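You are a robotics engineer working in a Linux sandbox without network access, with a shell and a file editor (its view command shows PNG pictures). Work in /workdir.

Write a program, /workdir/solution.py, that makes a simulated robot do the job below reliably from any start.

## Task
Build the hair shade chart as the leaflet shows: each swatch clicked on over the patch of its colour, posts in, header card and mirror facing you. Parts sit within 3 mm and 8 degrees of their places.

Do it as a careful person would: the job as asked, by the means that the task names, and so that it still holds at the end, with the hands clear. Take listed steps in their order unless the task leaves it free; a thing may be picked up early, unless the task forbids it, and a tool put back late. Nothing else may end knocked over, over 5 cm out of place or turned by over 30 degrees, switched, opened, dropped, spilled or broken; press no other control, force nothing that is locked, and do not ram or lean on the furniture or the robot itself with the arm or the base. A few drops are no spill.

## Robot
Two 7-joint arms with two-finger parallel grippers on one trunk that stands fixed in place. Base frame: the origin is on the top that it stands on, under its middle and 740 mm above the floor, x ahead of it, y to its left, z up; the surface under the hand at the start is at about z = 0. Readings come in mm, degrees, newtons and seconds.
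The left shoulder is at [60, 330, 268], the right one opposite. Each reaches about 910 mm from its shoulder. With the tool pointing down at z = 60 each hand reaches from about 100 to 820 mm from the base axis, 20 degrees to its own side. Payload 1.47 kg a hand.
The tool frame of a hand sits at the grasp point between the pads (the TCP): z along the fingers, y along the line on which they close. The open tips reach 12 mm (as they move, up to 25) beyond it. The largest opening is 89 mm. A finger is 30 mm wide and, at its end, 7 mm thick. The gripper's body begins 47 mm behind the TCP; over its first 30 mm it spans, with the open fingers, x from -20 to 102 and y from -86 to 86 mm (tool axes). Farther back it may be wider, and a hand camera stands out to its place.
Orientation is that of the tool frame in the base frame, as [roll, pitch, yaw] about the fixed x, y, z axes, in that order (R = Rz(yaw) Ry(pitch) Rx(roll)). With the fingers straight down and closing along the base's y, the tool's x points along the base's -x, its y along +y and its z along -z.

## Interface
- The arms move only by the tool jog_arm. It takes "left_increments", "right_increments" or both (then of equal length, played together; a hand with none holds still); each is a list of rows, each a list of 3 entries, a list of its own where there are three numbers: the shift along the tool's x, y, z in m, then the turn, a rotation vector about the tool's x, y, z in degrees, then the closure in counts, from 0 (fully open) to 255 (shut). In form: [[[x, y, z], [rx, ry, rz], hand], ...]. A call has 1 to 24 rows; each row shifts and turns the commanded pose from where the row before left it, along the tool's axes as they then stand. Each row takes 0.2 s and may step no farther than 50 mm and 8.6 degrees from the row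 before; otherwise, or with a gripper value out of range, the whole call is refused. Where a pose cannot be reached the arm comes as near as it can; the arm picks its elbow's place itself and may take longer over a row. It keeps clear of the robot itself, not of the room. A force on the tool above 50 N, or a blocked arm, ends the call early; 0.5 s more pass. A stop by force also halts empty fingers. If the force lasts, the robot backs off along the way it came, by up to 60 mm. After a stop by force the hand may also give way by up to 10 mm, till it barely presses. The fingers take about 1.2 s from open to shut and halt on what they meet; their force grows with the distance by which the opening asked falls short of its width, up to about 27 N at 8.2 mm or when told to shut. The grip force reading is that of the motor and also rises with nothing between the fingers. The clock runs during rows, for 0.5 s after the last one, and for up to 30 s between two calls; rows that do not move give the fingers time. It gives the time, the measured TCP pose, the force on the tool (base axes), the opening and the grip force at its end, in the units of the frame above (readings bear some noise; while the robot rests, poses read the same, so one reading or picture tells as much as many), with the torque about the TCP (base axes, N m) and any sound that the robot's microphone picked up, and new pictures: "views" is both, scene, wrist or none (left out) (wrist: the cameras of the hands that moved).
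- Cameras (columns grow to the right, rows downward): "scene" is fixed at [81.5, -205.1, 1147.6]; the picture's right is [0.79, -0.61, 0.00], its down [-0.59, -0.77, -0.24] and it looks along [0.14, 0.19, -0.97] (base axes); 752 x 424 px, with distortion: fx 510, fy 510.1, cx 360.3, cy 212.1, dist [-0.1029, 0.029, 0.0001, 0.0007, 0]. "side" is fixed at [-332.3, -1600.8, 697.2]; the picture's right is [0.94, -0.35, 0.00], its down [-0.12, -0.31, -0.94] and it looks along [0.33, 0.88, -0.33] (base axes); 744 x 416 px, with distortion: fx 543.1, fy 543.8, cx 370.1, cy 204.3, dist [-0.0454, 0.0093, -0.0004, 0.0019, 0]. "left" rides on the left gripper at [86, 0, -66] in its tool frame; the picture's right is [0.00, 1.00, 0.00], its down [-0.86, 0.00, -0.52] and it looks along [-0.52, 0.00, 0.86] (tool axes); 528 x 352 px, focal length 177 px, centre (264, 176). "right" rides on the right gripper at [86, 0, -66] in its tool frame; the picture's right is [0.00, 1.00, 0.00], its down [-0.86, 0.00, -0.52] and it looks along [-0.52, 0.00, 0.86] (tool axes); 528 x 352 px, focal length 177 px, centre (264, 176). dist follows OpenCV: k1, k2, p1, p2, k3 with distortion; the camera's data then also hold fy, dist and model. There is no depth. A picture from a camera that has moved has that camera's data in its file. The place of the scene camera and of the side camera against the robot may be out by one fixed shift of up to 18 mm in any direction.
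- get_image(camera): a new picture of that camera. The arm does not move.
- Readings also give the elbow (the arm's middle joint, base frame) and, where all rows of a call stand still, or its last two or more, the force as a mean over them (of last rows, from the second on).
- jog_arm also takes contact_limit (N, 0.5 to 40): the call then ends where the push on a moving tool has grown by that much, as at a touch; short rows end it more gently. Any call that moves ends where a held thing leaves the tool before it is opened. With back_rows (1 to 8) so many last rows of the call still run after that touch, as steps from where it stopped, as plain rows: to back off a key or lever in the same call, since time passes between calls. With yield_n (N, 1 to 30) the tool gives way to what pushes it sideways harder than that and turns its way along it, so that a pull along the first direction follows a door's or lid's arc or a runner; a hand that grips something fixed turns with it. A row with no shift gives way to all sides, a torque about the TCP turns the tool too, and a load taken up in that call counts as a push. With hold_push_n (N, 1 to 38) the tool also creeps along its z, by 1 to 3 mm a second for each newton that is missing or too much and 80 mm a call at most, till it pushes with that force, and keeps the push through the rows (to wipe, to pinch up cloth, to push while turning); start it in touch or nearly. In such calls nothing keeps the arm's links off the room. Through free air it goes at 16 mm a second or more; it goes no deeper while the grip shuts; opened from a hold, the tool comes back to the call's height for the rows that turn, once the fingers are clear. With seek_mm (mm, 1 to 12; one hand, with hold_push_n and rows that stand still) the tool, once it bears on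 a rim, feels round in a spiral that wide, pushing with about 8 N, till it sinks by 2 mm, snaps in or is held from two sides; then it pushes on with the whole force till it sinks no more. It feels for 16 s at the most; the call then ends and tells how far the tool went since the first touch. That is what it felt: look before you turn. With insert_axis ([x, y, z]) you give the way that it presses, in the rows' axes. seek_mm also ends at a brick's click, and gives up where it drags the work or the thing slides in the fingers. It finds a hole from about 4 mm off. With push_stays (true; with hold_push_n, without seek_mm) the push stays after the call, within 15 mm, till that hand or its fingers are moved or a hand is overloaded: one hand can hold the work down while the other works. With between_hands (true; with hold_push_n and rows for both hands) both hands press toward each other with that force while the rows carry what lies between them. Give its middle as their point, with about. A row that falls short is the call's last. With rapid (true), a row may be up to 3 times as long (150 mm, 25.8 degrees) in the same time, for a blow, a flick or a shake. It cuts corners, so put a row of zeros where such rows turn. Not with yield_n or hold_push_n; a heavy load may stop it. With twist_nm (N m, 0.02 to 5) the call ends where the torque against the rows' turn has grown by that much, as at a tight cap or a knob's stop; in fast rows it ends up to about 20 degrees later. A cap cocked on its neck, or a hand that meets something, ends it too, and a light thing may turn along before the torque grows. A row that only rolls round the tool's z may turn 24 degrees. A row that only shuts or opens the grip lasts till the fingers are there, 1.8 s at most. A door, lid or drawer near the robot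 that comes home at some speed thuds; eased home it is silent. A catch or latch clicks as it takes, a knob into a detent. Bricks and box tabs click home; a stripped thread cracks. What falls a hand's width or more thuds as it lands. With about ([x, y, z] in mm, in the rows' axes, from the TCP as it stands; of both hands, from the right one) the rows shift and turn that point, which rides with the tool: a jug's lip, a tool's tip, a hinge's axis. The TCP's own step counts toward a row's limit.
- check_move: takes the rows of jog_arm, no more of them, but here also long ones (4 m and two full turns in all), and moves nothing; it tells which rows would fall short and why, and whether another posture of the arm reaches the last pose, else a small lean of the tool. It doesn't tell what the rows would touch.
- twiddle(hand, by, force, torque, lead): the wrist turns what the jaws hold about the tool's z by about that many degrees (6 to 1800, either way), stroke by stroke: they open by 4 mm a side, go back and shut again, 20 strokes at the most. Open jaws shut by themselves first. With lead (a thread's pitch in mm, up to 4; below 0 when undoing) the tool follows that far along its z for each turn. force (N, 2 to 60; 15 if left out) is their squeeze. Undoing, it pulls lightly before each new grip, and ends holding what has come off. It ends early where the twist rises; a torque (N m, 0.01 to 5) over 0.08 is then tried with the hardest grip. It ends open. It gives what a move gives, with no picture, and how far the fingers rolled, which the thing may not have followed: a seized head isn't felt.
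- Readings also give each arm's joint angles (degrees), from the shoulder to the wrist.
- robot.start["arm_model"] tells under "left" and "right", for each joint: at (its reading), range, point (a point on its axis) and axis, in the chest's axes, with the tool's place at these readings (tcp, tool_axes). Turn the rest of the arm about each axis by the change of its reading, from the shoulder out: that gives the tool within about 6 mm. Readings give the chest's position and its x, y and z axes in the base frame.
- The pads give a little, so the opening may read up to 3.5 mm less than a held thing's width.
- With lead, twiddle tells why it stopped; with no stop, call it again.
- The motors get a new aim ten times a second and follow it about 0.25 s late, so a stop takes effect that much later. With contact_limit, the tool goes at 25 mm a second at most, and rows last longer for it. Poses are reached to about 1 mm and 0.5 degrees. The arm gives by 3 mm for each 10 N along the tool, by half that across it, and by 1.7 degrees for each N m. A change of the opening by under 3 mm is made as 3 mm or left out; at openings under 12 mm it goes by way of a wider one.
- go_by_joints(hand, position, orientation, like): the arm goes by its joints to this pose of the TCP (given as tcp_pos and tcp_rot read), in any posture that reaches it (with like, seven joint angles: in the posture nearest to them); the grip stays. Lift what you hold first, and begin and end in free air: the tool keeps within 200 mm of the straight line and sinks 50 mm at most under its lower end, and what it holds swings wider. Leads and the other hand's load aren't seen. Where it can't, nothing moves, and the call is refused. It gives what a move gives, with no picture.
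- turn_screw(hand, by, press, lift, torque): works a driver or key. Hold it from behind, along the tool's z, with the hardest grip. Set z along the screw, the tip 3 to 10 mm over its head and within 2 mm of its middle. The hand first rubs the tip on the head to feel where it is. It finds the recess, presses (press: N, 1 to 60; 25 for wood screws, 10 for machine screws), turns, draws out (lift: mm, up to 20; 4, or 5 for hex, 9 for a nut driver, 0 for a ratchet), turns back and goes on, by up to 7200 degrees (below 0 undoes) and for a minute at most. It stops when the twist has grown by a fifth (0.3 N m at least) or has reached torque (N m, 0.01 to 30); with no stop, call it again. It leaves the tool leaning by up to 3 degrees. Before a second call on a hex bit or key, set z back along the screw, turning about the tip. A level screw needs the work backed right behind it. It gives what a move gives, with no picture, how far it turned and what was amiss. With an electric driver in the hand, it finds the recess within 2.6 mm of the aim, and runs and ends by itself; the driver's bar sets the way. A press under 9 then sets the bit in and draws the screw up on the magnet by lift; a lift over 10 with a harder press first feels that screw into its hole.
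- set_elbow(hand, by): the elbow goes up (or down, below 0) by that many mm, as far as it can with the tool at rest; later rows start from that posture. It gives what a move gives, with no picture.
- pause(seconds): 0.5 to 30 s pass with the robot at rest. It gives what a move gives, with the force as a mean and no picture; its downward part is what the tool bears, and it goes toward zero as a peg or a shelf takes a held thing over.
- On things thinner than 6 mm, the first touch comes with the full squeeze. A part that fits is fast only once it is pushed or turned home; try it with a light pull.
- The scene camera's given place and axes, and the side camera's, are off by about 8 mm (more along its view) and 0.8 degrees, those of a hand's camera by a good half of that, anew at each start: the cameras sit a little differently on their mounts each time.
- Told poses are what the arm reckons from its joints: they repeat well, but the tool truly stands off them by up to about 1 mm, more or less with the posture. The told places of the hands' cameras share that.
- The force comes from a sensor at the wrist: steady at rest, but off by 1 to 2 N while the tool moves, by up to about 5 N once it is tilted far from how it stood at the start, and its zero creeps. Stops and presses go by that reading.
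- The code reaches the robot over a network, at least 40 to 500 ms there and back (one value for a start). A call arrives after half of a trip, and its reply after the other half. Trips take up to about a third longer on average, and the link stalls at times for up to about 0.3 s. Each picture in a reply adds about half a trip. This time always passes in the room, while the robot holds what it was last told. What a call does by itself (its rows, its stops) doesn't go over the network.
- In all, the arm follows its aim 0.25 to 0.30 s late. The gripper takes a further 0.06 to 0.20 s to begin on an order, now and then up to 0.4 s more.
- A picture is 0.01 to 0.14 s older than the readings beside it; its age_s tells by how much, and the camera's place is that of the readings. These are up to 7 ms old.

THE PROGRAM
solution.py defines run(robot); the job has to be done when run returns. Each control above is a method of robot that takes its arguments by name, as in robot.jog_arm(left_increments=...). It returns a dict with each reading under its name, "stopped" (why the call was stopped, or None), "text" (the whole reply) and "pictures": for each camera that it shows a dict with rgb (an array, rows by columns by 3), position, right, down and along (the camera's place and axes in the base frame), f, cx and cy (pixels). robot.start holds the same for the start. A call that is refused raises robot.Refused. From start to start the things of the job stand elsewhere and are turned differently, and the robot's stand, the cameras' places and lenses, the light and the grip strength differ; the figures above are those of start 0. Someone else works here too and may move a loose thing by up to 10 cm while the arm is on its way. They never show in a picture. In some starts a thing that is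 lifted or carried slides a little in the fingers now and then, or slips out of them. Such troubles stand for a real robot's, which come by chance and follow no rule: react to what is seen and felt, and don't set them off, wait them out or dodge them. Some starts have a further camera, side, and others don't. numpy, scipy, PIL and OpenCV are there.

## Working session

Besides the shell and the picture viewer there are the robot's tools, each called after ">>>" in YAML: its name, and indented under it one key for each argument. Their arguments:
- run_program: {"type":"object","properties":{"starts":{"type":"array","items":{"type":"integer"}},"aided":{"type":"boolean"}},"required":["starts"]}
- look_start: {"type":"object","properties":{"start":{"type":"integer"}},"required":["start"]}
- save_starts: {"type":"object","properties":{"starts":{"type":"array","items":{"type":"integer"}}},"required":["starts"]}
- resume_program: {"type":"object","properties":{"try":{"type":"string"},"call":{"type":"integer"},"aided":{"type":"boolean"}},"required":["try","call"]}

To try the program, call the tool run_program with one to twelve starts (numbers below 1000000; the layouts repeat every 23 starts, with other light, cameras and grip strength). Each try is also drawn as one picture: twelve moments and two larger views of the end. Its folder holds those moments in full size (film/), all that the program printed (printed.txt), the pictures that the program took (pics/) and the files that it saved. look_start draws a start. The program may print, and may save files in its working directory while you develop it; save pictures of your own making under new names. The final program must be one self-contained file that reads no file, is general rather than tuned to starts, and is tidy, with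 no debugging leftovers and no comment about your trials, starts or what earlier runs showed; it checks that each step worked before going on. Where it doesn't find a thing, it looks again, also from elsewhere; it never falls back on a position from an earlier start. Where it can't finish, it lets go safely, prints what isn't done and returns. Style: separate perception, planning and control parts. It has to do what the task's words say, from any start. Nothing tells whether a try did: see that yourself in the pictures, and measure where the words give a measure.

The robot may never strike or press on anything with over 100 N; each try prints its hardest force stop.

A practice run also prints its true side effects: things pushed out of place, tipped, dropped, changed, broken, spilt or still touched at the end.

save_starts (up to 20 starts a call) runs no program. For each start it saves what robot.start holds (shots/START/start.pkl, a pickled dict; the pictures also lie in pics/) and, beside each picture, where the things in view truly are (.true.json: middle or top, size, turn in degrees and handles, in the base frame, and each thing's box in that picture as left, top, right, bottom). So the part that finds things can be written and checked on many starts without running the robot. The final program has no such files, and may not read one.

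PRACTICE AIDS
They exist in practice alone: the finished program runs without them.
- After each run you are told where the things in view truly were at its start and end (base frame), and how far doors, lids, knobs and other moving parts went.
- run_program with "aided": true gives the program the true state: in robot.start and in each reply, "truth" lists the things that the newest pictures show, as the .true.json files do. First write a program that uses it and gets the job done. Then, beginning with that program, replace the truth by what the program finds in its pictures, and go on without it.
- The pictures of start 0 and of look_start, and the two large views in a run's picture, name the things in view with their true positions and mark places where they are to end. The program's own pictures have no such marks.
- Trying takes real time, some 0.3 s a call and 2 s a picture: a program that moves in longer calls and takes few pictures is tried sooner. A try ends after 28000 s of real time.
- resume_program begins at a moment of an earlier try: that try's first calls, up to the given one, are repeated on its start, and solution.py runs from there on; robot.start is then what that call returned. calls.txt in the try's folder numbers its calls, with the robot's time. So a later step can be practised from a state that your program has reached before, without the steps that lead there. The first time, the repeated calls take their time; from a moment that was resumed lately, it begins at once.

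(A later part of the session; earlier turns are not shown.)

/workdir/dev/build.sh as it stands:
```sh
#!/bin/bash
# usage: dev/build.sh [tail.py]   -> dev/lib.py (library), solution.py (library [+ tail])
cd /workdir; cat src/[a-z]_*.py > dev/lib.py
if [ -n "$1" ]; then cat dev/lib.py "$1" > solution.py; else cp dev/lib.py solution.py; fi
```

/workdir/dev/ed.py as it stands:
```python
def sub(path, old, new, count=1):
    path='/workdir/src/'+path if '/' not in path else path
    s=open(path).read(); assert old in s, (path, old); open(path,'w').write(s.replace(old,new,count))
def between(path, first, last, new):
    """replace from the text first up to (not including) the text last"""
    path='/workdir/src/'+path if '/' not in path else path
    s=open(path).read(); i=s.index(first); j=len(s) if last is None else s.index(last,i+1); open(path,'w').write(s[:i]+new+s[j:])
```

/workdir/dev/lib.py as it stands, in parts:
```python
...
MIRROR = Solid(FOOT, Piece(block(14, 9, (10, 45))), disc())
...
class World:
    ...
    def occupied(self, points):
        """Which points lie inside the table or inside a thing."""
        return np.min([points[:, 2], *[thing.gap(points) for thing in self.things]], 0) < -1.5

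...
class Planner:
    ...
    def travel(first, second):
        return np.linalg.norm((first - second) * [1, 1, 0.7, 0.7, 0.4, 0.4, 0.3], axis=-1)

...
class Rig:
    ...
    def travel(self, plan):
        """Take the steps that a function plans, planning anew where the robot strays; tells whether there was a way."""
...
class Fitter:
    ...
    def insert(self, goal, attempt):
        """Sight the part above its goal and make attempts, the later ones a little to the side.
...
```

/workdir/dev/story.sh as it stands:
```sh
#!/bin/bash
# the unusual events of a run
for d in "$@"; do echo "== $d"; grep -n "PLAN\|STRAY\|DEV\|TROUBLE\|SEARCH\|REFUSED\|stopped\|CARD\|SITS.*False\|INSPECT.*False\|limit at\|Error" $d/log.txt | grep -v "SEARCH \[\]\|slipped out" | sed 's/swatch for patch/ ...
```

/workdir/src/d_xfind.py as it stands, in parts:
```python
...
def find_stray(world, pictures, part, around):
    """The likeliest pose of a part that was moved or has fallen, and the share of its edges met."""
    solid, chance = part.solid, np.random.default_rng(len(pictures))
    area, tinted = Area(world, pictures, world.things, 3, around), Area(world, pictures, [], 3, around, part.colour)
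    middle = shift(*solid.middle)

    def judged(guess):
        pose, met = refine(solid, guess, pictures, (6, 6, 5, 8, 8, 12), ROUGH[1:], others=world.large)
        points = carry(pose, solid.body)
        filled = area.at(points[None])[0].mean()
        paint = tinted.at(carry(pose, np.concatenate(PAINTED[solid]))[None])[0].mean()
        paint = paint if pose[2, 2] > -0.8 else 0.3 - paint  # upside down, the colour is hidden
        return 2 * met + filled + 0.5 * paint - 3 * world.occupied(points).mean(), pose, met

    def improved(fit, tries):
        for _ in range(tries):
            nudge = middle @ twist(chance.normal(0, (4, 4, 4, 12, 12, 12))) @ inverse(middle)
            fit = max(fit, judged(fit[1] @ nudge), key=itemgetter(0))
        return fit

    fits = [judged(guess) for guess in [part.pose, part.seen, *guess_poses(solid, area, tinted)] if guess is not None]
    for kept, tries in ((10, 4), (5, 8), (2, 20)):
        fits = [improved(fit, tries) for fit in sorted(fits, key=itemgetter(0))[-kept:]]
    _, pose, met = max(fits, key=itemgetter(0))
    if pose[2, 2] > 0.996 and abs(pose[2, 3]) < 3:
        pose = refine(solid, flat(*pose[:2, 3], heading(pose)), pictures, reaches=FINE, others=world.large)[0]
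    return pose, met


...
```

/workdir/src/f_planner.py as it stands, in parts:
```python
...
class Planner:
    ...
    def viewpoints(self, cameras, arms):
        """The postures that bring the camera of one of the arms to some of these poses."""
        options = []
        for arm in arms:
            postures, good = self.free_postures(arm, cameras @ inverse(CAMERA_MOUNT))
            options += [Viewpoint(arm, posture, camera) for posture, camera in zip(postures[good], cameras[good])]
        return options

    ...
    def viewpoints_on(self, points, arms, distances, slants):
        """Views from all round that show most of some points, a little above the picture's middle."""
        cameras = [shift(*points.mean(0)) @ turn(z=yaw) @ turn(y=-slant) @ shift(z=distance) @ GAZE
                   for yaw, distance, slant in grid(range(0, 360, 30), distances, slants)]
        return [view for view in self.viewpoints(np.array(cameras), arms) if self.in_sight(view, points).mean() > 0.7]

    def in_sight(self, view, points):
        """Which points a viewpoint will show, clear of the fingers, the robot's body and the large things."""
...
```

```bash
cd /workdir; W=170 dev/story.sh runs/040_start157 | head -70
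```

```text
== runs/040_start157
38:CARD [464.9 308.4   3.8] h-90.0 t0.3
158:TROUBLE the fingers did not close on the sw 4
163:SEARCH ['sw 4']
176:STRAY sw 4 [407.  245.3   0. ] h18.8 t0.0 [0.0, 0.0, 1.0] 0.91 
177:PLAN sw 4 [407.  245.3   0. ] h18.8 t0.0 right grip 0 lean 0 0 DRAG c1.7 -> [333.1 275.9   0. ] h18.8 t0.0
191:SEARCH ['sw 4']
203:STRAY sw 4 [342.  272.6   0. ] h19.4 t0.0 [0.0, 0.0, 1.0] 0.95 
382:  #255 507s go r [495.  -49.  143.8] w 0.0  [-17. -10.   1.  14.  -0.  -5. -70.] stopped (right hand): the held thing left the tool; the commanded pose 
383:TROUBLE the right arm was stopped on its way
388:SEARCH ['post']
389:STRAY post [ 283.9 -262.8   32. ] h90.0 t0.0 [0.0, 0.0, 1.0] 0.0 
401:STRAY post [ 196.  -427.5    0. ] h139.7 t0.0 [0.0, 0.0, 1.0] 0.88 
410:SEARCH ['post']
423:STRAY post [ 196.  -426.8    0. ] h-134.7 t0.0 [0.0, 0.0, 1.0] 0.79 
433:STRAY post [ 196.1 -426.7    0. ] h43.9 t0.0 [0.0, 0.0, 1.0] 0.77 
440:SEARCH ['post']
451:STRAY post [ 196.3 -426.8    0. ] h44.3 t0.0 [0.0, 0.0, 1.0] 0.81 
458:SEARCH ['post']
469:STRAY post [ 196.1 -426.7    0. ] h44.4 t0.0 [0.0, 0.0, 1.0] 0.85 
476:SEARCH ['post']
487:STRAY post [ 196.  -426.6    0. ] h-137.0 t0.0 [0.0, 0.0, 1.0] 0.75 
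497:STRAY post [ 196.  -426.7    0. ] h42.9 t0.0 [0.0, 0.0, 1.0] 0.74 
504:SEARCH ['post']
515:STRAY post [ 196.  -426.5    0. ] h-129.1 t0.0 [0.0, 0.0, 1.0] 0.87 
522:SEARCH ['post']
533:STRAY post [ 196.  -426.4    0. ] h-129.6 t0.0 [0.0, 0.0, 1.0] 0.85 
540:SEARCH ['post']
551:STRAY post [ 196.1 -426.5    0. ] h-129.7 t0.0 [0.0, 0.0, 1.0] 0.84 
558:SEARCH ['post']
569:STRAY post [ 196.  -426.5    0. ] h-129.4 t0.0 [0.0, 0.0, 1.0] 0.85 
576:SEARCH ['post']
587:STRAY post [ 196.  -426.4    0. ] h-129.3 t0.0 [0.0, 0.0, 1.0] 0.84 
594:SEARCH ['post']
605:STRAY post [ 196.  -426.3    0. ] h-129.0 t0.0 [0.0, 0.0, 1.0] 0.85 
612:SEARCH ['post']
623:STRAY post [ 196.  -426.4    0. ] h-129.5 t0.0 [0.0, 0.0, 1.0] 0.86 
630:SEARCH ['post']
641:STRAY post [ 196.1 -426.4    0. ] h-129.4 t0.0 [0.0, 0.0, 1.0] 0.83 
648:SEARCH ['post']
659:STRAY post [ 196.1 -426.4    0. ] h-129.4 t0.0 [0.0, 0.0, 1.0] 0.89 
666:SEARCH ['post']
677:STRAY post [ 196.1 -426.5    0. ] h-129.6 t0.0 [0.0, 0.0, 1.0] 0.89 
684:SEARCH ['post']
695:STRAY post [ 196.  -426.3    0. ] h-129.4 t0.0 [0.0, 0.0, 1.0] 0.87 
696:TROUBLE the post could not be fitted
706:SEARCH ['post']
717:STRAY post [ 196.6 -426.7    0. ] h135.8 t0.0 [0.0, 0.0, 1.0] 0.88 
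724:SEARCH ['post']
736:STRAY post [ 196.7 -426.8    0. ] h-43.4 t0.0 [0.0, 0.0, 1.0] 0.9 
743:SEARCH ['post']
754:STRAY post [ 196.3 -426.7    0. ] h135.3 t0.0 [0.0, 0.0, 1.0] 0.84 
761:SEARCH ['post']
773:STRAY post [ 196.6 -426.8    0. ] h135.4 t0.0 [0.0, 0.0, 1.0] 0.83 
780:SEARCH ['post']
792:STRAY post [ 196.3 -426.8    0. ] h-43.9 t0.0 [0.0, 0.0, 1.0] 0.82 
799:SEARCH ['post']
810:STRAY post [ 196.9 -426.6   -9.5] h134.3 t0.2 [-0.0, -0.0, 1.0] 0.78 
820:STRAY post [ 197.2 -426.1   -9.8] h137.1 t0.8 [-0.0, -0.01, 1.0] 0.81 
821:PLAN post [ 197.2 -426.1   -9.8] h137.1 t0.8 NONE
822:TROUBLE no hand can bring the post to its place
858:SEARCH ['post']
869:STRAY post [ 196.  -426.4    0. ] h-129.4 t0.0 [0.0, 0.0, 1.0] 0.85 
876:SEARCH ['post']
887:STRAY post [ 196.  -426.5    0. ] h-129.3 t0.0 [0.0, 0.0, 1.0] 0.84 
894:SEARCH ['post']
905:STRAY post [ 195.9 -426.6    0. ] h-129.5 t0.0 [0.0, 0.0, 1.0] 0.85 
912:SEARCH ['post']
923:STRAY post [ 195.9 -426.4    0. ] h50.8 t0.0 [0.0, 0.0, 1.0] 0.83 
930:SEARCH ['post']
```

```bash
cd /workdir && sed -n 366,442p runs/040_start157/log.txt | cut -c1-200; cat src/c_search.py
```

```text
INSPECT swatch for patch 8 True
SEARCH []
SEARCH []
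PLAN post [ 502.5 -158.5    0. ] h-2.0 t0.0 right grip 16 lean 0 0  cost 5.3 = g0.0 p4.1 q0.0 -> [436.9 101.6   6. ] h-90.0 t0.0
  #246 492s jo r [ 310.2 -286.1  630. ] F [ 0.3 -0.1 -0.3] T [0.02, 0.0, 0.02] w 31.3    
  #247 494s go r [ 502.5 -158.2  146.6] F [ 0.4 -0.1  0. ] T [0.0, 0.06, 0.01] w 31.3    
  #248 picture 67 right [ 587.8 -159.5  217.9]
     fit [0.9 2.1 0.  0.  0.  1.4] 1.0
     fit [ 2.3 -0.8  0.   0.   0.   1.2] 0.94
  #249 495s jo r [ 503.7 -156.5  147.3] F [0.3 0.1 0.1] T [-0.03, 0.03, 0.01] w 31.3    
  #250 498s jo r [ 503.9 -156.1   87.4] F [ 0.3 -0.3  0. ] T [0.04, 0.03, 0.01] w 31.3 {'contact_limit': 5.0}   
  #251 picture 68 scene
   sameness 1.0
  #252 500s jo r [ 503.7 -156.1   87.4] F [ 0.3 -0.3 -0.1] T [0.03, 0.03, 0.01] w 15.8    
  #253 502s jo r [ 503.8 -156.8  139.6] F [ 0.2  0.  -0.7] T [0.0, 0.02, 0.0] w 15.8    
  #254 505s go l [279.6 203.9 630.3] F [-0.2 -0.8 -0.7] T [0.08, -0.07, 0.05] w 88.9    
  #255 507s go r [495.  -49.  143.8] F [-1.4  4.1 -0.5] T [-0.43, -0.09, 0.01] w 0.0  [-17. -10.   1.  14.  -0.  -5. -70.] stopped (right hand): the held thing left the tool; the commanded pose 
TROUBLE the right arm was stopped on its way
TROUBLE the post slipped out
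TROUBLE the post slipped out
  #256 508s jo r [497.1 -54.4 143.8] F [ 0.4  0.  -0.1] T [0.0, 0.05, 0.01] w 24.1    
  #257 510s jo r [496.2 -53.9 204.5] F [-0.1 -0.2 -0.3] T [0.03, -0.02, 0.01] w 24.1    
SEARCH ['post']
STRAY post [ 283.9 -262.8   32. ] h90.0 t0.0 [0.0, 0.0, 1.0] 0.0 
  #258 513s jo r [496.5 -53.8 204.4] F [-0.1  0.  -0.1] T [-0.01, -0.02, 0.01] w 88.9    
  #259 515s go r [ 312.4 -246.1  177.6] F [ 0.3 -0.1 -0.1] T [0.0, 0.05, -0.01] w 88.9    
  #260 picture 69 right [ 403.2 -192.2  211.9]
  #261 518s go r [ 283.7 -296.2  176.7] F [ 0.1  0.  -0.3] T [0.01, 0.0, 0.02] w 88.9    
  #262 picture 70 right [ 284.4 -399.7  210.9]
  #263 520s go r [ 313.9 -243.3  237.2] F [0.1 0.  0.1] T [-0.01, 0.0, 0.01] w 88.9    
  #264 525s go r [ 306.8 -276.   179.2] F [ 0.2  0.  -0.1] T [-0.01, 0.03, 0.01] w 88.9    
  #265 picture 71 right [ 232.3 -232.3  246.8]
   board offset [ 1.4 -1.2 -0.   0.  -0.   0. ]
   board offset [ 0.4 -0.6  0.1  0.  -0.   0. ]
   board offset [ 1.2 -0.6 -0.2 -0.   0.   0. ]
STRAY post [ 196.  -427.5    0. ] h139.7 t0.0 [0.0, 0.0, 1.0] 0.88 
PLAN post [ 196.  -427.5    0. ] h139.7 t0.0 left grip 20 lean 28 27  cost 12.2 = g6.4 p3.9 q0.0 -> [436.9 101.6   6. ] h-90.0 t0.0
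  #266 533s jo l [279.7 203.5 630. ] F [-0.4 -1.  -0.1] T [0.12, -0.05, 0.08] w 35.6    
  #267 536s go r [ 60.4 -76.6 630.4] F [ 0.1 -0.3 -0.1] T [0.05, 0.01, 0.01] w 88.9    
  #268 538s go l [ 372.8 -159.   496.2] F [-0.4 -1.1  0.4] T [0.17, -0.05, 0.03] w 35.6    
  #269 540s go l [ 200.4 -422.   145.6] F [-0.8 -0.9  0.4] T [0.13, -0.12, 0.01] w 35.6    
  #270 picture 72 left [ 176.9 -459.3  235.5]
     fit [0. 0. 0. 0. 0. 0.] 0.0
     fit [0. 0. 0. 0. 0. 0.] 0.0
SEARCH ['post']
  #271 542s jo l [ 200.5 -421.8  145.5] F [-0.3 -1.4  0.1] T [0.19, -0.04, -0.05] w 88.9    
  #272 547s go l [ 244.3 -344.7  268. ] F [-0.1 -0.8 -0.1] T [0.11, -0.01, -0.02] w 88.9    
  #273 picture 73 left [ 286.5 -259.1  294. ]
  #274 551s go l [447.8 261.9 395.5] F [-0.2 -1.  -0.4] T [0.14, -0.02, 0.0] w 88.9    
  #275 553s go r [ 335.  -213.8  416.3] F [ 0.2 -0.1 -0.4] T [0.01, 0.01, 0.01] w 88.9    
  #276 556s go r [ 223.7 -476.7  209.9] F [ 0.4  0.  -0.3] T [0.01, 0.05, 0.02] w 88.9    
  #277 picture 74 right [ 277.4 -565.5  243.7]
  #278 559s go r [ 212.1 -427.5  217. ] F [ 0.2 -0.1 -0.4] T [0.01, 0.01, 0.01] w 88.9    
  #279 picture 75 right [ 126.3 -426.5  284.6]
   board offset [ 0.  0.  0.  0.  0. -0.]
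   board offset [-1.2  0.3  0.3  0.  -0.  -0.1]
   board offset [ 0.9 -0.7 -0.1  0.   0.   0. ]
STRAY post [ 196.  -426.8    0. ] h-134.7 t0.0 [0.0, 0.0, 1.0] 0.79 
  #280 566s go r [ 222.3 -426.5  178.5] F [ 0.3 -0.3  0.1] T [0.03, 0.04, 0.0] w 88.9    
  #281 picture 76 right [ 136.4 -426.5  246.4]
  #282 570s go r [ 212.9 -455.3  177.2] F [ 0.1 -0.3  0.2] T [0.01, 0.01, 0.0] w 88.9    
  #283 picture 77 right [ 265.7 -544.8  211.7]
  #284 572s go r [ 213.1 -398.1  177.7] F [ 1.1 -0.2 -0.4] T [0.0, 0.14, -0.05] w 88.9    
  #285 picture 78 right [ 265.1 -306.9  211.5]
   board offset [ 0.8 -0.3  0.   0.  -0.  -0. ]
   board offset [-1.1  0.2  0.2  0.  -0.  -0.1]
   board offset [ 0.  0.  0.  0.  0. -0.]
STRAY post [ 196.1 -426.7    0. ] h43.9 t0.0 [0.0, 0.0, 1.0] 0.77 
PLAN post [ 196.1 -426.7    0. ] h43.9 t0.0 right grip 20 lean 28 28  cost 11.1 = g6.4 p4.2 q0.0 -> [436.9 101.6   6. ] h-90.0 t0.0
  #286 584s jo r [ 212.8 -398.2  177.3] F [ 0.5  0.2 -0.2] T [-0.04, 0.06, -0.02] w 35.3    
  #287 586s go r [ 201.2 -432.4  146. ] F [ 0.3 -0.1 -0.1] T [0.0, 0.03, 0.01] w 35.3    
  #288 picture 79 right [ 276.7 -508.2  169. ]
     fit [0. 0. 0. 0. 0. 0.] 0.0
     fit [0. 0. 0. 0. 0. 0.] 0.0
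SEARCH ['post']
  #289 588s jo r [ 201.  -432.1  145.8] F [ 0.1 -0.2  0. ] T [0.01, 0.01, -0.01] w 88.9    
  #290 589s go r [ 224.6 -475.5  210.3] F [ 0.1 -0.2 -0.2] T [0.02, 0.01, 0.0] w 88.9    


# ---- fitting a solid's edges ------------------------------------------------

def find_edges(picture, seen, along, reach):
    """For edge points in a camera's frame: their normals, how far along these an edge lies, and its strength."""
    pixels = picture.pixels(seen)
    tangents = unit(picture.pixels(seen + 0.5 * along) - pixels)
    normals = tangents[:, ::-1] * [-1, 1]
    steps = np.arange(-reach - 1, reach + 1.01, 0.25)
    across = pixels[:, None] + steps[:, None] * normals[:, None]
    profiles = sum(picture.sample(picture.rgb, across + aside * tangents[:, None], method=cv2.INTER_CUBIC)
                   for aside in (-0.8, 0, 0.8)) / 3
    slopes, steps = np.linalg.norm(profiles[:, 6:] - profiles[:, :-6], axis=2), steps[4:-4]
    before, middle, after = slopes[:, :-2], slopes[:, 1:-1], slopes[:, 2:]
    peaks = np.where((middle > before) & (middle >= after), middle, 0)
    best = np.arange(len(seen)), (np.sqrt(peaks) * np.exp(-0.7 * (steps / reach) ** 2)).argmax(1)
    between = (before - after)[best] / np.minimum((before - 2 * middle + after)[best], -1e-6)
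    return normals, steps[best[1]] + between.clip(-1, 1) / 8, peaks[best]


def edge_errors(solid, picture, cover, placing, numbers, free, reach):
    """For the edges that show: how they move with the free numbers, how far off they are, and how strong."""
    pose = placing(numbers, picture)
    points, along = solid.seen_edges(inverse(pose)[:3, 3])
    shown = picture.shows(picture.pixels(carry(pose, points)), cover)
    if not shown.any():
        return np.zeros((0, len(free))), [], []
    points, seen = points[shown], carry(pose, points[shown])
    normals, miss, strength = find_edges(picture, seen, along[shown] @ pose[:3, :3].T, reach)
    nudged = [carry(placing(numbers + 0.01 * nudge, picture), points) for nudge in np.eye(len(numbers))[free]]
    return ((picture.pixels(np.array(nudged)) - picture.pixels(seen)) * normals).sum(-1).T / 0.01, miss, strength


def fit_edges(solid, pictures, placing, spread, reaches, others=(), restarts=0):
    """Fit some numbers so that a solid's edges lie on those in the pictures.

    placing(numbers, picture) is the solid's pose in the picture's camera frame,
    spread tells how far each number may be from zero, and reaches how many pixels
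    away edges are sought in each round.  Edges under the other things are left
    out.  Gives the numbers and the share of the edges that were met.
    """
    spread, chance = np.asarray(spread, float), np.random.default_rng(0)
    free = np.flatnonzero(spread)
    stiffness = spread[free] ** -2.0
    covers = [grow(picture.cover([carry(thing.pose, piece.corners) for thing in others for piece in thing.solid.pieces]), 3)
              for picture in pictures]

    def settle(numbers):
        for reach in reaches:
            errors = [edge_errors(solid, picture, cover, placing, numbers, free, reach) for picture, cover in zip(pictures, covers)]
            if sum(len(miss) for _, miss, _ in errors) < 12:
                return numbers, 0.0
            effect, miss, strength = map(np.concatenate, zip(*errors))
            step, clear = np.zeros(len(free)), strength > 9
            for _ in range(6):
                weights = clear / (1 + ((miss - effect @ step) / max(0.4, reach / 4)) ** 2)
                step = np.linalg.solve(effect.T @ (effect * weights[:, None]) + np.diag(stiffness),
                                       effect.T @ (weights * miss) - stiffness * numbers[free])
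            numbers[free] += step
        return numbers, (clear & (np.abs(miss - effect @ step) < 0.8)).mean()

    best = settle(np.zeros(len(spread)))
    for _ in range(restarts):
        if best[1] < 0.88:
            best = max(best, settle(chance.normal(best[0] * chance.uniform(0.5, 1), spread)), key=lambda fit: fit[1])
    return best


SLIDING = (8, 8, 0, 0, 0, 8)  # how a thing on a level face may be off: x, y, z and turns about them
ROUGH, FINE = (5, 4, 3, 2, 1.5, 1.5), (2.5, 2, 1.5, 1.5)


def refine(solid, pose, pictures, spread=SLIDING, reaches=ROUGH, frame=None, others=(), restarts=0):
    """A better pose, moved within a frame (else about the solid's middle), and the share of edges met."""
    frame = shift(*carry(pose, solid.middle)) if frame is None else frame
    within = inverse(frame) @ pose
    numbers, met = fit_edges(solid, pictures, lambda numbers, picture: inverse(picture.pose) @ frame @ twist(numbers) @ within,
                             spread, reaches, others, restarts)
    return frame @ twist(numbers) @ within, met


# ---- searching the table ----------------------------------------------------

class Area:
    """The table, or the part of it around a place, with what the pictures say about the space above it.

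    Lines of sight that meet a known thing or miss the table say nothing.
    """

    def __init__(self, world, pictures, known, cell, around=None, colour=None):
        low, high = (world.outline.min(0), world.outline.max(0)) if around is None else (around[:2] - 220, around[:2] + 220)
        self.cell, self.layers = cell, {}
        self.places = np.dstack(np.meshgrid(*[np.arange(start, end, cell) for start, end in zip(low, high)]))
        self.views = []
        for picture in pictures:
            ground = picture.ground(4)
            useful = (world.inside(ground) > 8) & (np.linalg.norm(ground - picture.eye[:2], axis=-1) < 2 * picture.eye[2])
            useful = cv2.resize(useful.astype(np.uint8), tuple(picture.size)) > 0
            foreign, covered = picture.unexplained(known) if colour is None else (picture.likeness(colour), False)
            foreign = cv2.GaussianBlur(foreign, (0, 0), 0.8)
            useful &= ~picture.hidden & ~(covered & (foreign > 0.1))
            self.views.append((picture, np.dstack([foreign, useful]).astype(np.float32)))

    def at(self, points):
        """For an array of points: how foreign the pictures look on average, and in the picture where they look least so."""
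        total, count, least = np.zeros((3, *points.shape[:2]), np.float32)
        least += 2
        for picture, image in self.views:
            foreign, useful = np.moveaxis(picture.sample(image, picture.project(points)), -1, 0)
            useful = useful > 0.9
            total, count = total + foreign * useful, count + useful
            least = np.where(useful, np.minimum(least, foreign), least)
        return (total + 0.03) / (count + 0.1), np.where(count > 0, least, 0.3)

    def layer(self, height):
        if height not in self.layers:
            self.layers[height] = self.at(np.dstack([self.places, np.full(self.places.shape[:2], height)]))
        return self.layers[height]

    def search(self, solid, heights, yaws, count, rest=np.eye(4)):
        """The likeliest poses of a solid that rests on the table: filled inside, bare around."""
        half = int((solid.radius + 6 * self.cell) / self.cell)
        patch = grid(*[np.arange(-half, half + 1) * self.cell] * 2)[:, ::-1]
        rest = shift(*-carry(rest, solid.middle)[:2]) @ rest
        scores = np.zeros((len(yaws), *self.places.shape[:2]), np.float32)
        for height in heights:
            mean, least = self.layer(height)
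            gaps = solid.gap(carry(inverse(rest), np.c_[patch, np.full(len(patch), height)]))
            gaps = gaps.reshape(2 * half + 1, -1).astype(np.float32) / self.cell
            for score, yaw in zip(scores, yaws):
                turned = cv2.warpAffine(gaps, cv2.getRotationMatrix2D((half, half), -yaw, 1), gaps.shape, borderValue=99)
                inside, around = (turned < 0.2).astype(np.float32), ((turned > 1) & (turned < 4)).astype(np.float32)
                score += cv2.filter2D(mean, -1, inside / inside.sum(), borderType=cv2.BORDER_CONSTANT) / len(heights)
                score -= cv2.filter2D(least, -1, around / around.sum(), borderType=cv2.BORDER_REPLICATE) / len(heights)
        found = []
        for _ in range(count):
            turn_index, row, column = np.unravel_index(scores.argmax(), scores.shape)
            found.append((scores[turn_index, row, column], flat(*self.places[row, column], yaws[turn_index]) @ rest))
            scores[:, np.linalg.norm(self.places - self.places[row, column], axis=-1) < max(22, solid.radius / 2)] = -1
        return found
```

```bash
cd /workdir && python3 - <<'EOF'
import sys; sys.path.insert(0,'dev')
from ed import *
sub('f_planner.py', '''        """Views from all round that show most of some points, a little above the picture's middle."""
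''', '''        """Views from all round that show most of what can be seen of some points, a little above the picture's middle."""
''')
sub('f_planner.py', '''        return [view for view in self.viewpoints(np.array(cameras), arms) if self.in_sight(view, points).mean() > 0.7]
''', '''        shown = {view: self.in_sight(view, points).sum() for view in self.viewpoints(np.array(cameras), arms)}
        return [view for view in shown if shown[view] > 0.7 * max(shown.values())]
''')
sub('d_xfind.py', '''    """The likeliest pose of a part that was moved or has fallen, and the share of its edges met."""
''', '''    """The likeliest pose of a part that was moved or has fallen, and the share of its edges met (none if they are another's)."""
''')
sub('d_xfind.py', '''        return 2 * met + filled + 0.5 * paint - 3 * world.occupied(points).mean(), pose, met
''', '''        taken = world.occupied(points).mean()
        met *= taken < 0.4
        return 2 * met + filled + 0.5 * paint - 3 * taken, pose, met
''')
EOF
dev/build.sh dev/tail_log.py; grep -n "" runs/040_start157/calls.txt | sed -n 250,260p | cut -c1-150
```

```text
250:250 498.2 s jog_arm
251:251 498.4 s get_image
252:252 500.1 s jog_arm
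253:253 501.6 s jog_arm
254:254 504.8 s go_by_joints
255:255 506.8 s go_by_joints
256:256 508.4 s jog_arm
257:257 509.5 s jog_arm
258:258 513.0 s jog_arm
259:259 515.4 s go_by_joints
260:260 515.6 s get_image
```

>>> run_program:
  starts: [157]

```text
start 157: the program ran to its end; ended at 609 s after 330 calls; force stops 0; side effects: none; picture: runs/041_start157/film.png
truly, at the start (base frame, mm): grooved post middle [196.0, -427.0, 52.0], turned -42.0 degrees; grooved post middle [503.0, -158.0, 52.0], turned 0.0 degrees; header card middle [465.0, 310.0, 47.0], turned -90.0 degrees; small mirror middle [354.0, -494.0, 47.0], turned -90.0 degrees; black hair swatch middle [63.0, -176.0, 9.0], turned -115.0 degrees; brown hair swatch middle [630.0, 249.0, 9.0], turned 178.0 degrees; gold hair swatch middle [286.0, -223.0, 9.0], turned -31.0 degrees; silver hair swatch middle [335.0, 210.0, 9.0], turned 2.0 degrees; purple hair swatch middle [579.0, -384.0, 9.0], turned -16.0 degrees; red hair swatch middle [391.0, 366.0, 9.0], turned -142.0 degrees; orange hair swatch middle [134.0, 120.0, 9.0], turned -67.0 degrees; pink hair swatch middle [365.0, -294.0, 9.0], turned 38.0 degrees; leaflet middle [648.0, -51.0, 133.0], turned -91.0 degrees; sealed tint gloves carton middle [680.0, -550.0, 45.0], turned -82.0 degrees
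truly, at the end (base frame, mm): grooved post middle [437.0, -122.0, 58.0], turned 90.0 degrees; grooved post middle [437.0, 103.0, 58.0], turned -90.0 degrees; header card middle [437.0, -9.0, 84.0], turned -90.0 degrees; small mirror middle [316.0, -123.0, 53.0], turned -90.0 degrees; black hair swatch middle [350.0, 90.0, 27.0], turned -90.0 degrees; brown hair swatch middle [350.0, 36.0, 27.0], turned -90.0 degrees; gold hair swatch middle [350.0, -18.0, 27.0], turned -90.0 degrees; silver hair swatch middle [350.0, -72.0, 27.0], turned -90.0 degrees; purple hair swatch middle [259.0, 90.0, 27.0], turned -90.0 degrees; red hair swatch middle [258.0, 36.0, 27.0], turned -90.0 degrees; orange hair swatch middle [258.0, -18.0, 27.0], turned -90.0 degrees; pink hair swatch middle [258.0, -72.0, 27.0], turned -90.0 degrees; leaflet middle [648.0, -51.0, 133.0], turned -91.0 degrees
The chart is built.
```

```bash
cd /workdir && cat dev/tail_slip.py; echo ------; cat dev/tail_carddrop.py; ls runs | cut -c1-3 | uniq -c | tr '\n' ' '; du -sh runs; df -h . | tail -1
```

```text
# ---- dev: let some parts fall on purpose on their way, then go on as usual
_lift = Fitter.lift; _seen = []; _chance = []
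def _lift2(self):
    _lift(self)
    part, hand, transfer = self.part, self.hand, _LAST[0]
    if not _chance:
        _chance.append(np.random.default_rng(int(abs(self.rig.robot.start['left_tcp_pos'][0]) * 10) + _SEED))
        _chance.append(set(_chance[0].choice(8, _SWATCHES, replace=False)) | {_chance[0].choice((8, 9, 10))})
    chance, chosen = _chance
    if part in _seen: return
    _seen.append(part)
    if part.solid is CARD or (len(_seen) - 1 not in chosen and part.solid is not MIRROR): return
    first, last = transfer.pick.postures[-1], transfer.place.postures[-1]
    self.rig.bring(transfer.arm, *transfer.place.postures[::-2])
    share = min(1, chance.uniform(0.05, 1.25))
    between = first + share * (last - first)
    if share < 1 and self.planner.clearance(hand.arm, between[None], hand.arm.opening, hand.arm.load)[0] > 25:
        self.rig.travel(hand.arm, between)
    way = unit(np.diff(hand.arm.tool(np.array([first, last]))[:, :2, 3], axis=0)[0])
    hand.closure = int(np.interp(self.grip.release + 6, hand.WIDTHS, hand.COUNTS))
    stride = chance.choice((5, 12, 20)) if share < 1 else 1
    q, ok = hand.arm.solve(np.array([shift(*way * stride * k) @ hand.aim for k in (1, 2, 3)]), np.tile(hand.arm.posture, (3, 1)))
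    if not ok.all() or self.planner.clearance(hand.arm, q, hand.arm.opening + 14, hand.arm.load).min() < 10: stride = 1
    hand.follow([shift(*way * stride * k) @ hand.aim for k in (1, 2, 3)])
    hand.jog(np.zeros((2, 6))); hand.set_opening(0)
    _note('DEV DROP', part.name, round(share, 2), stride, _p(hand.pose @ self.held))
    self.check_hold()
Fitter.lift = _lift2
_LAST = [None]; _SEED = 1; _SWATCHES = 2
_wrap(Errand, 'plan', lambda r, *a: _LAST.__setitem__(0, r))
------


# ---- dev: drop the card above its goal or on its way, take pictures and stop
class _Stop(BaseException): pass
_lift = Fitter.lift; _LAST = [None]
_wrap(Errand, 'plan', lambda r, *a: _LAST.__setitem__(0, r))
def _lift2(self):
    _lift(self)
    part, hand, transfer = self.part, self.hand, _LAST[0]
    if part.solid is not CARD: return
    chance = np.random.default_rng(int(abs(self.rig.robot.start['left_tcp_pos'][0]) * 10))
    self.rig.bring(transfer.arm, *transfer.place.postures[::-2])
    hand.feel(shift(*chance.normal(size=2) * chance.choice((1, 3, 8)), chance.choice((0, 10))) @ hand.aim)
    _note('DEV DROP', part.name, _p(hand.pose @ self.held))
    hand.set_opening(14); hand.jog(np.zeros((4, 6))); hand.set_opening(0)
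    self.part.pose = hand.pose @ self.held
    self.let_go()
    w = self.world; w.things.remove(part); w.floor = POST_HEIGHT + 25
    n = len(_PICS)
    P = self.lookout.look_around(carry(part.pose, CARD.middle), 90, (280, 350))
    P += self.lookout.look_at(carry(w.board.pose @ CARD_SEAT, CARD.corners), 3, distances=(300, 380), slants=(35, 50))
    P += self.lookout.scan()
    names = {SWATCH: 'SWATCH', POST: 'POST', MIRROR: 'MIRROR', CARD: 'CARD', BOARD: 'BOARD', RACK: 'RACK', LEAFLET: 'LEAFLET'}
    pack = lambda t: (t.name, names.get(t.solid) or t.solid.corners, t.pose, t.colour, t.fitted)
    pickle.dump(dict(lost=pack(part), things=[pack(t) for t in w.things], outline=w.outline, first=n, truth=list(_TRUTH)), open('drop.pkl', 'wb'))
    raise Trouble('DEV STOP')
Fitter.lift = _lift2
_build = build
def build(fitter, steps):
    for part, goals in steps:
        if part.solid is CARD:
            fitter.carry_out(part, Errand(fitter.planner, part).plan(goals), goals)
        fitter.fit(part, goals)
      1 003       1 004       1 005       1 006       1 007       1 008       1 009       1 010       4 011       1 012       1 013       1 014       4 015       1 016       4 017       1 018       6 019       1 020       1 021      12 022       8 023       6 024      12 025       1 026       1 027       6 028      12 029      12 030       1 031       6 032      12 033       6 034       4 035      12 036       1 037       1 038      12 039      12 040       1 041 13G	runs
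/dev/vda        252G   15G   67G  18% /
```

```bash
cd /workdir && python3 - <<'EOF'
import sys; sys.path.insert(0,'dev')
from ed import *
sub('dev/tail_slip.py', "self.rig.travel(hand.arm, between)", "self.rig.travel(partial(self.planner.route, hand.arm, between))")
sub('dev/tail_slip.py', "| {_chance[0].choice((8, 9, 10))})", "| {8, 9})")
sub('dev/tail_slip.py', "(len(_seen) - 1 not in chosen and part.solid is not MIRROR)", "(len(_seen) - 1 not in chosen and (part.solid is not MIRROR or chance.random() < 0.6))")
sub('dev/tail_slip.py', "_SEED = 1; _SWATCHES = 2", "_SEED = 7; _SWATCHES = 1")
EOF
cat dev/tail_log.py dev/tail_slip.py > /tmp/tail.py; dev/build.sh /tmp/tail.py
```

```text
(no output)
```

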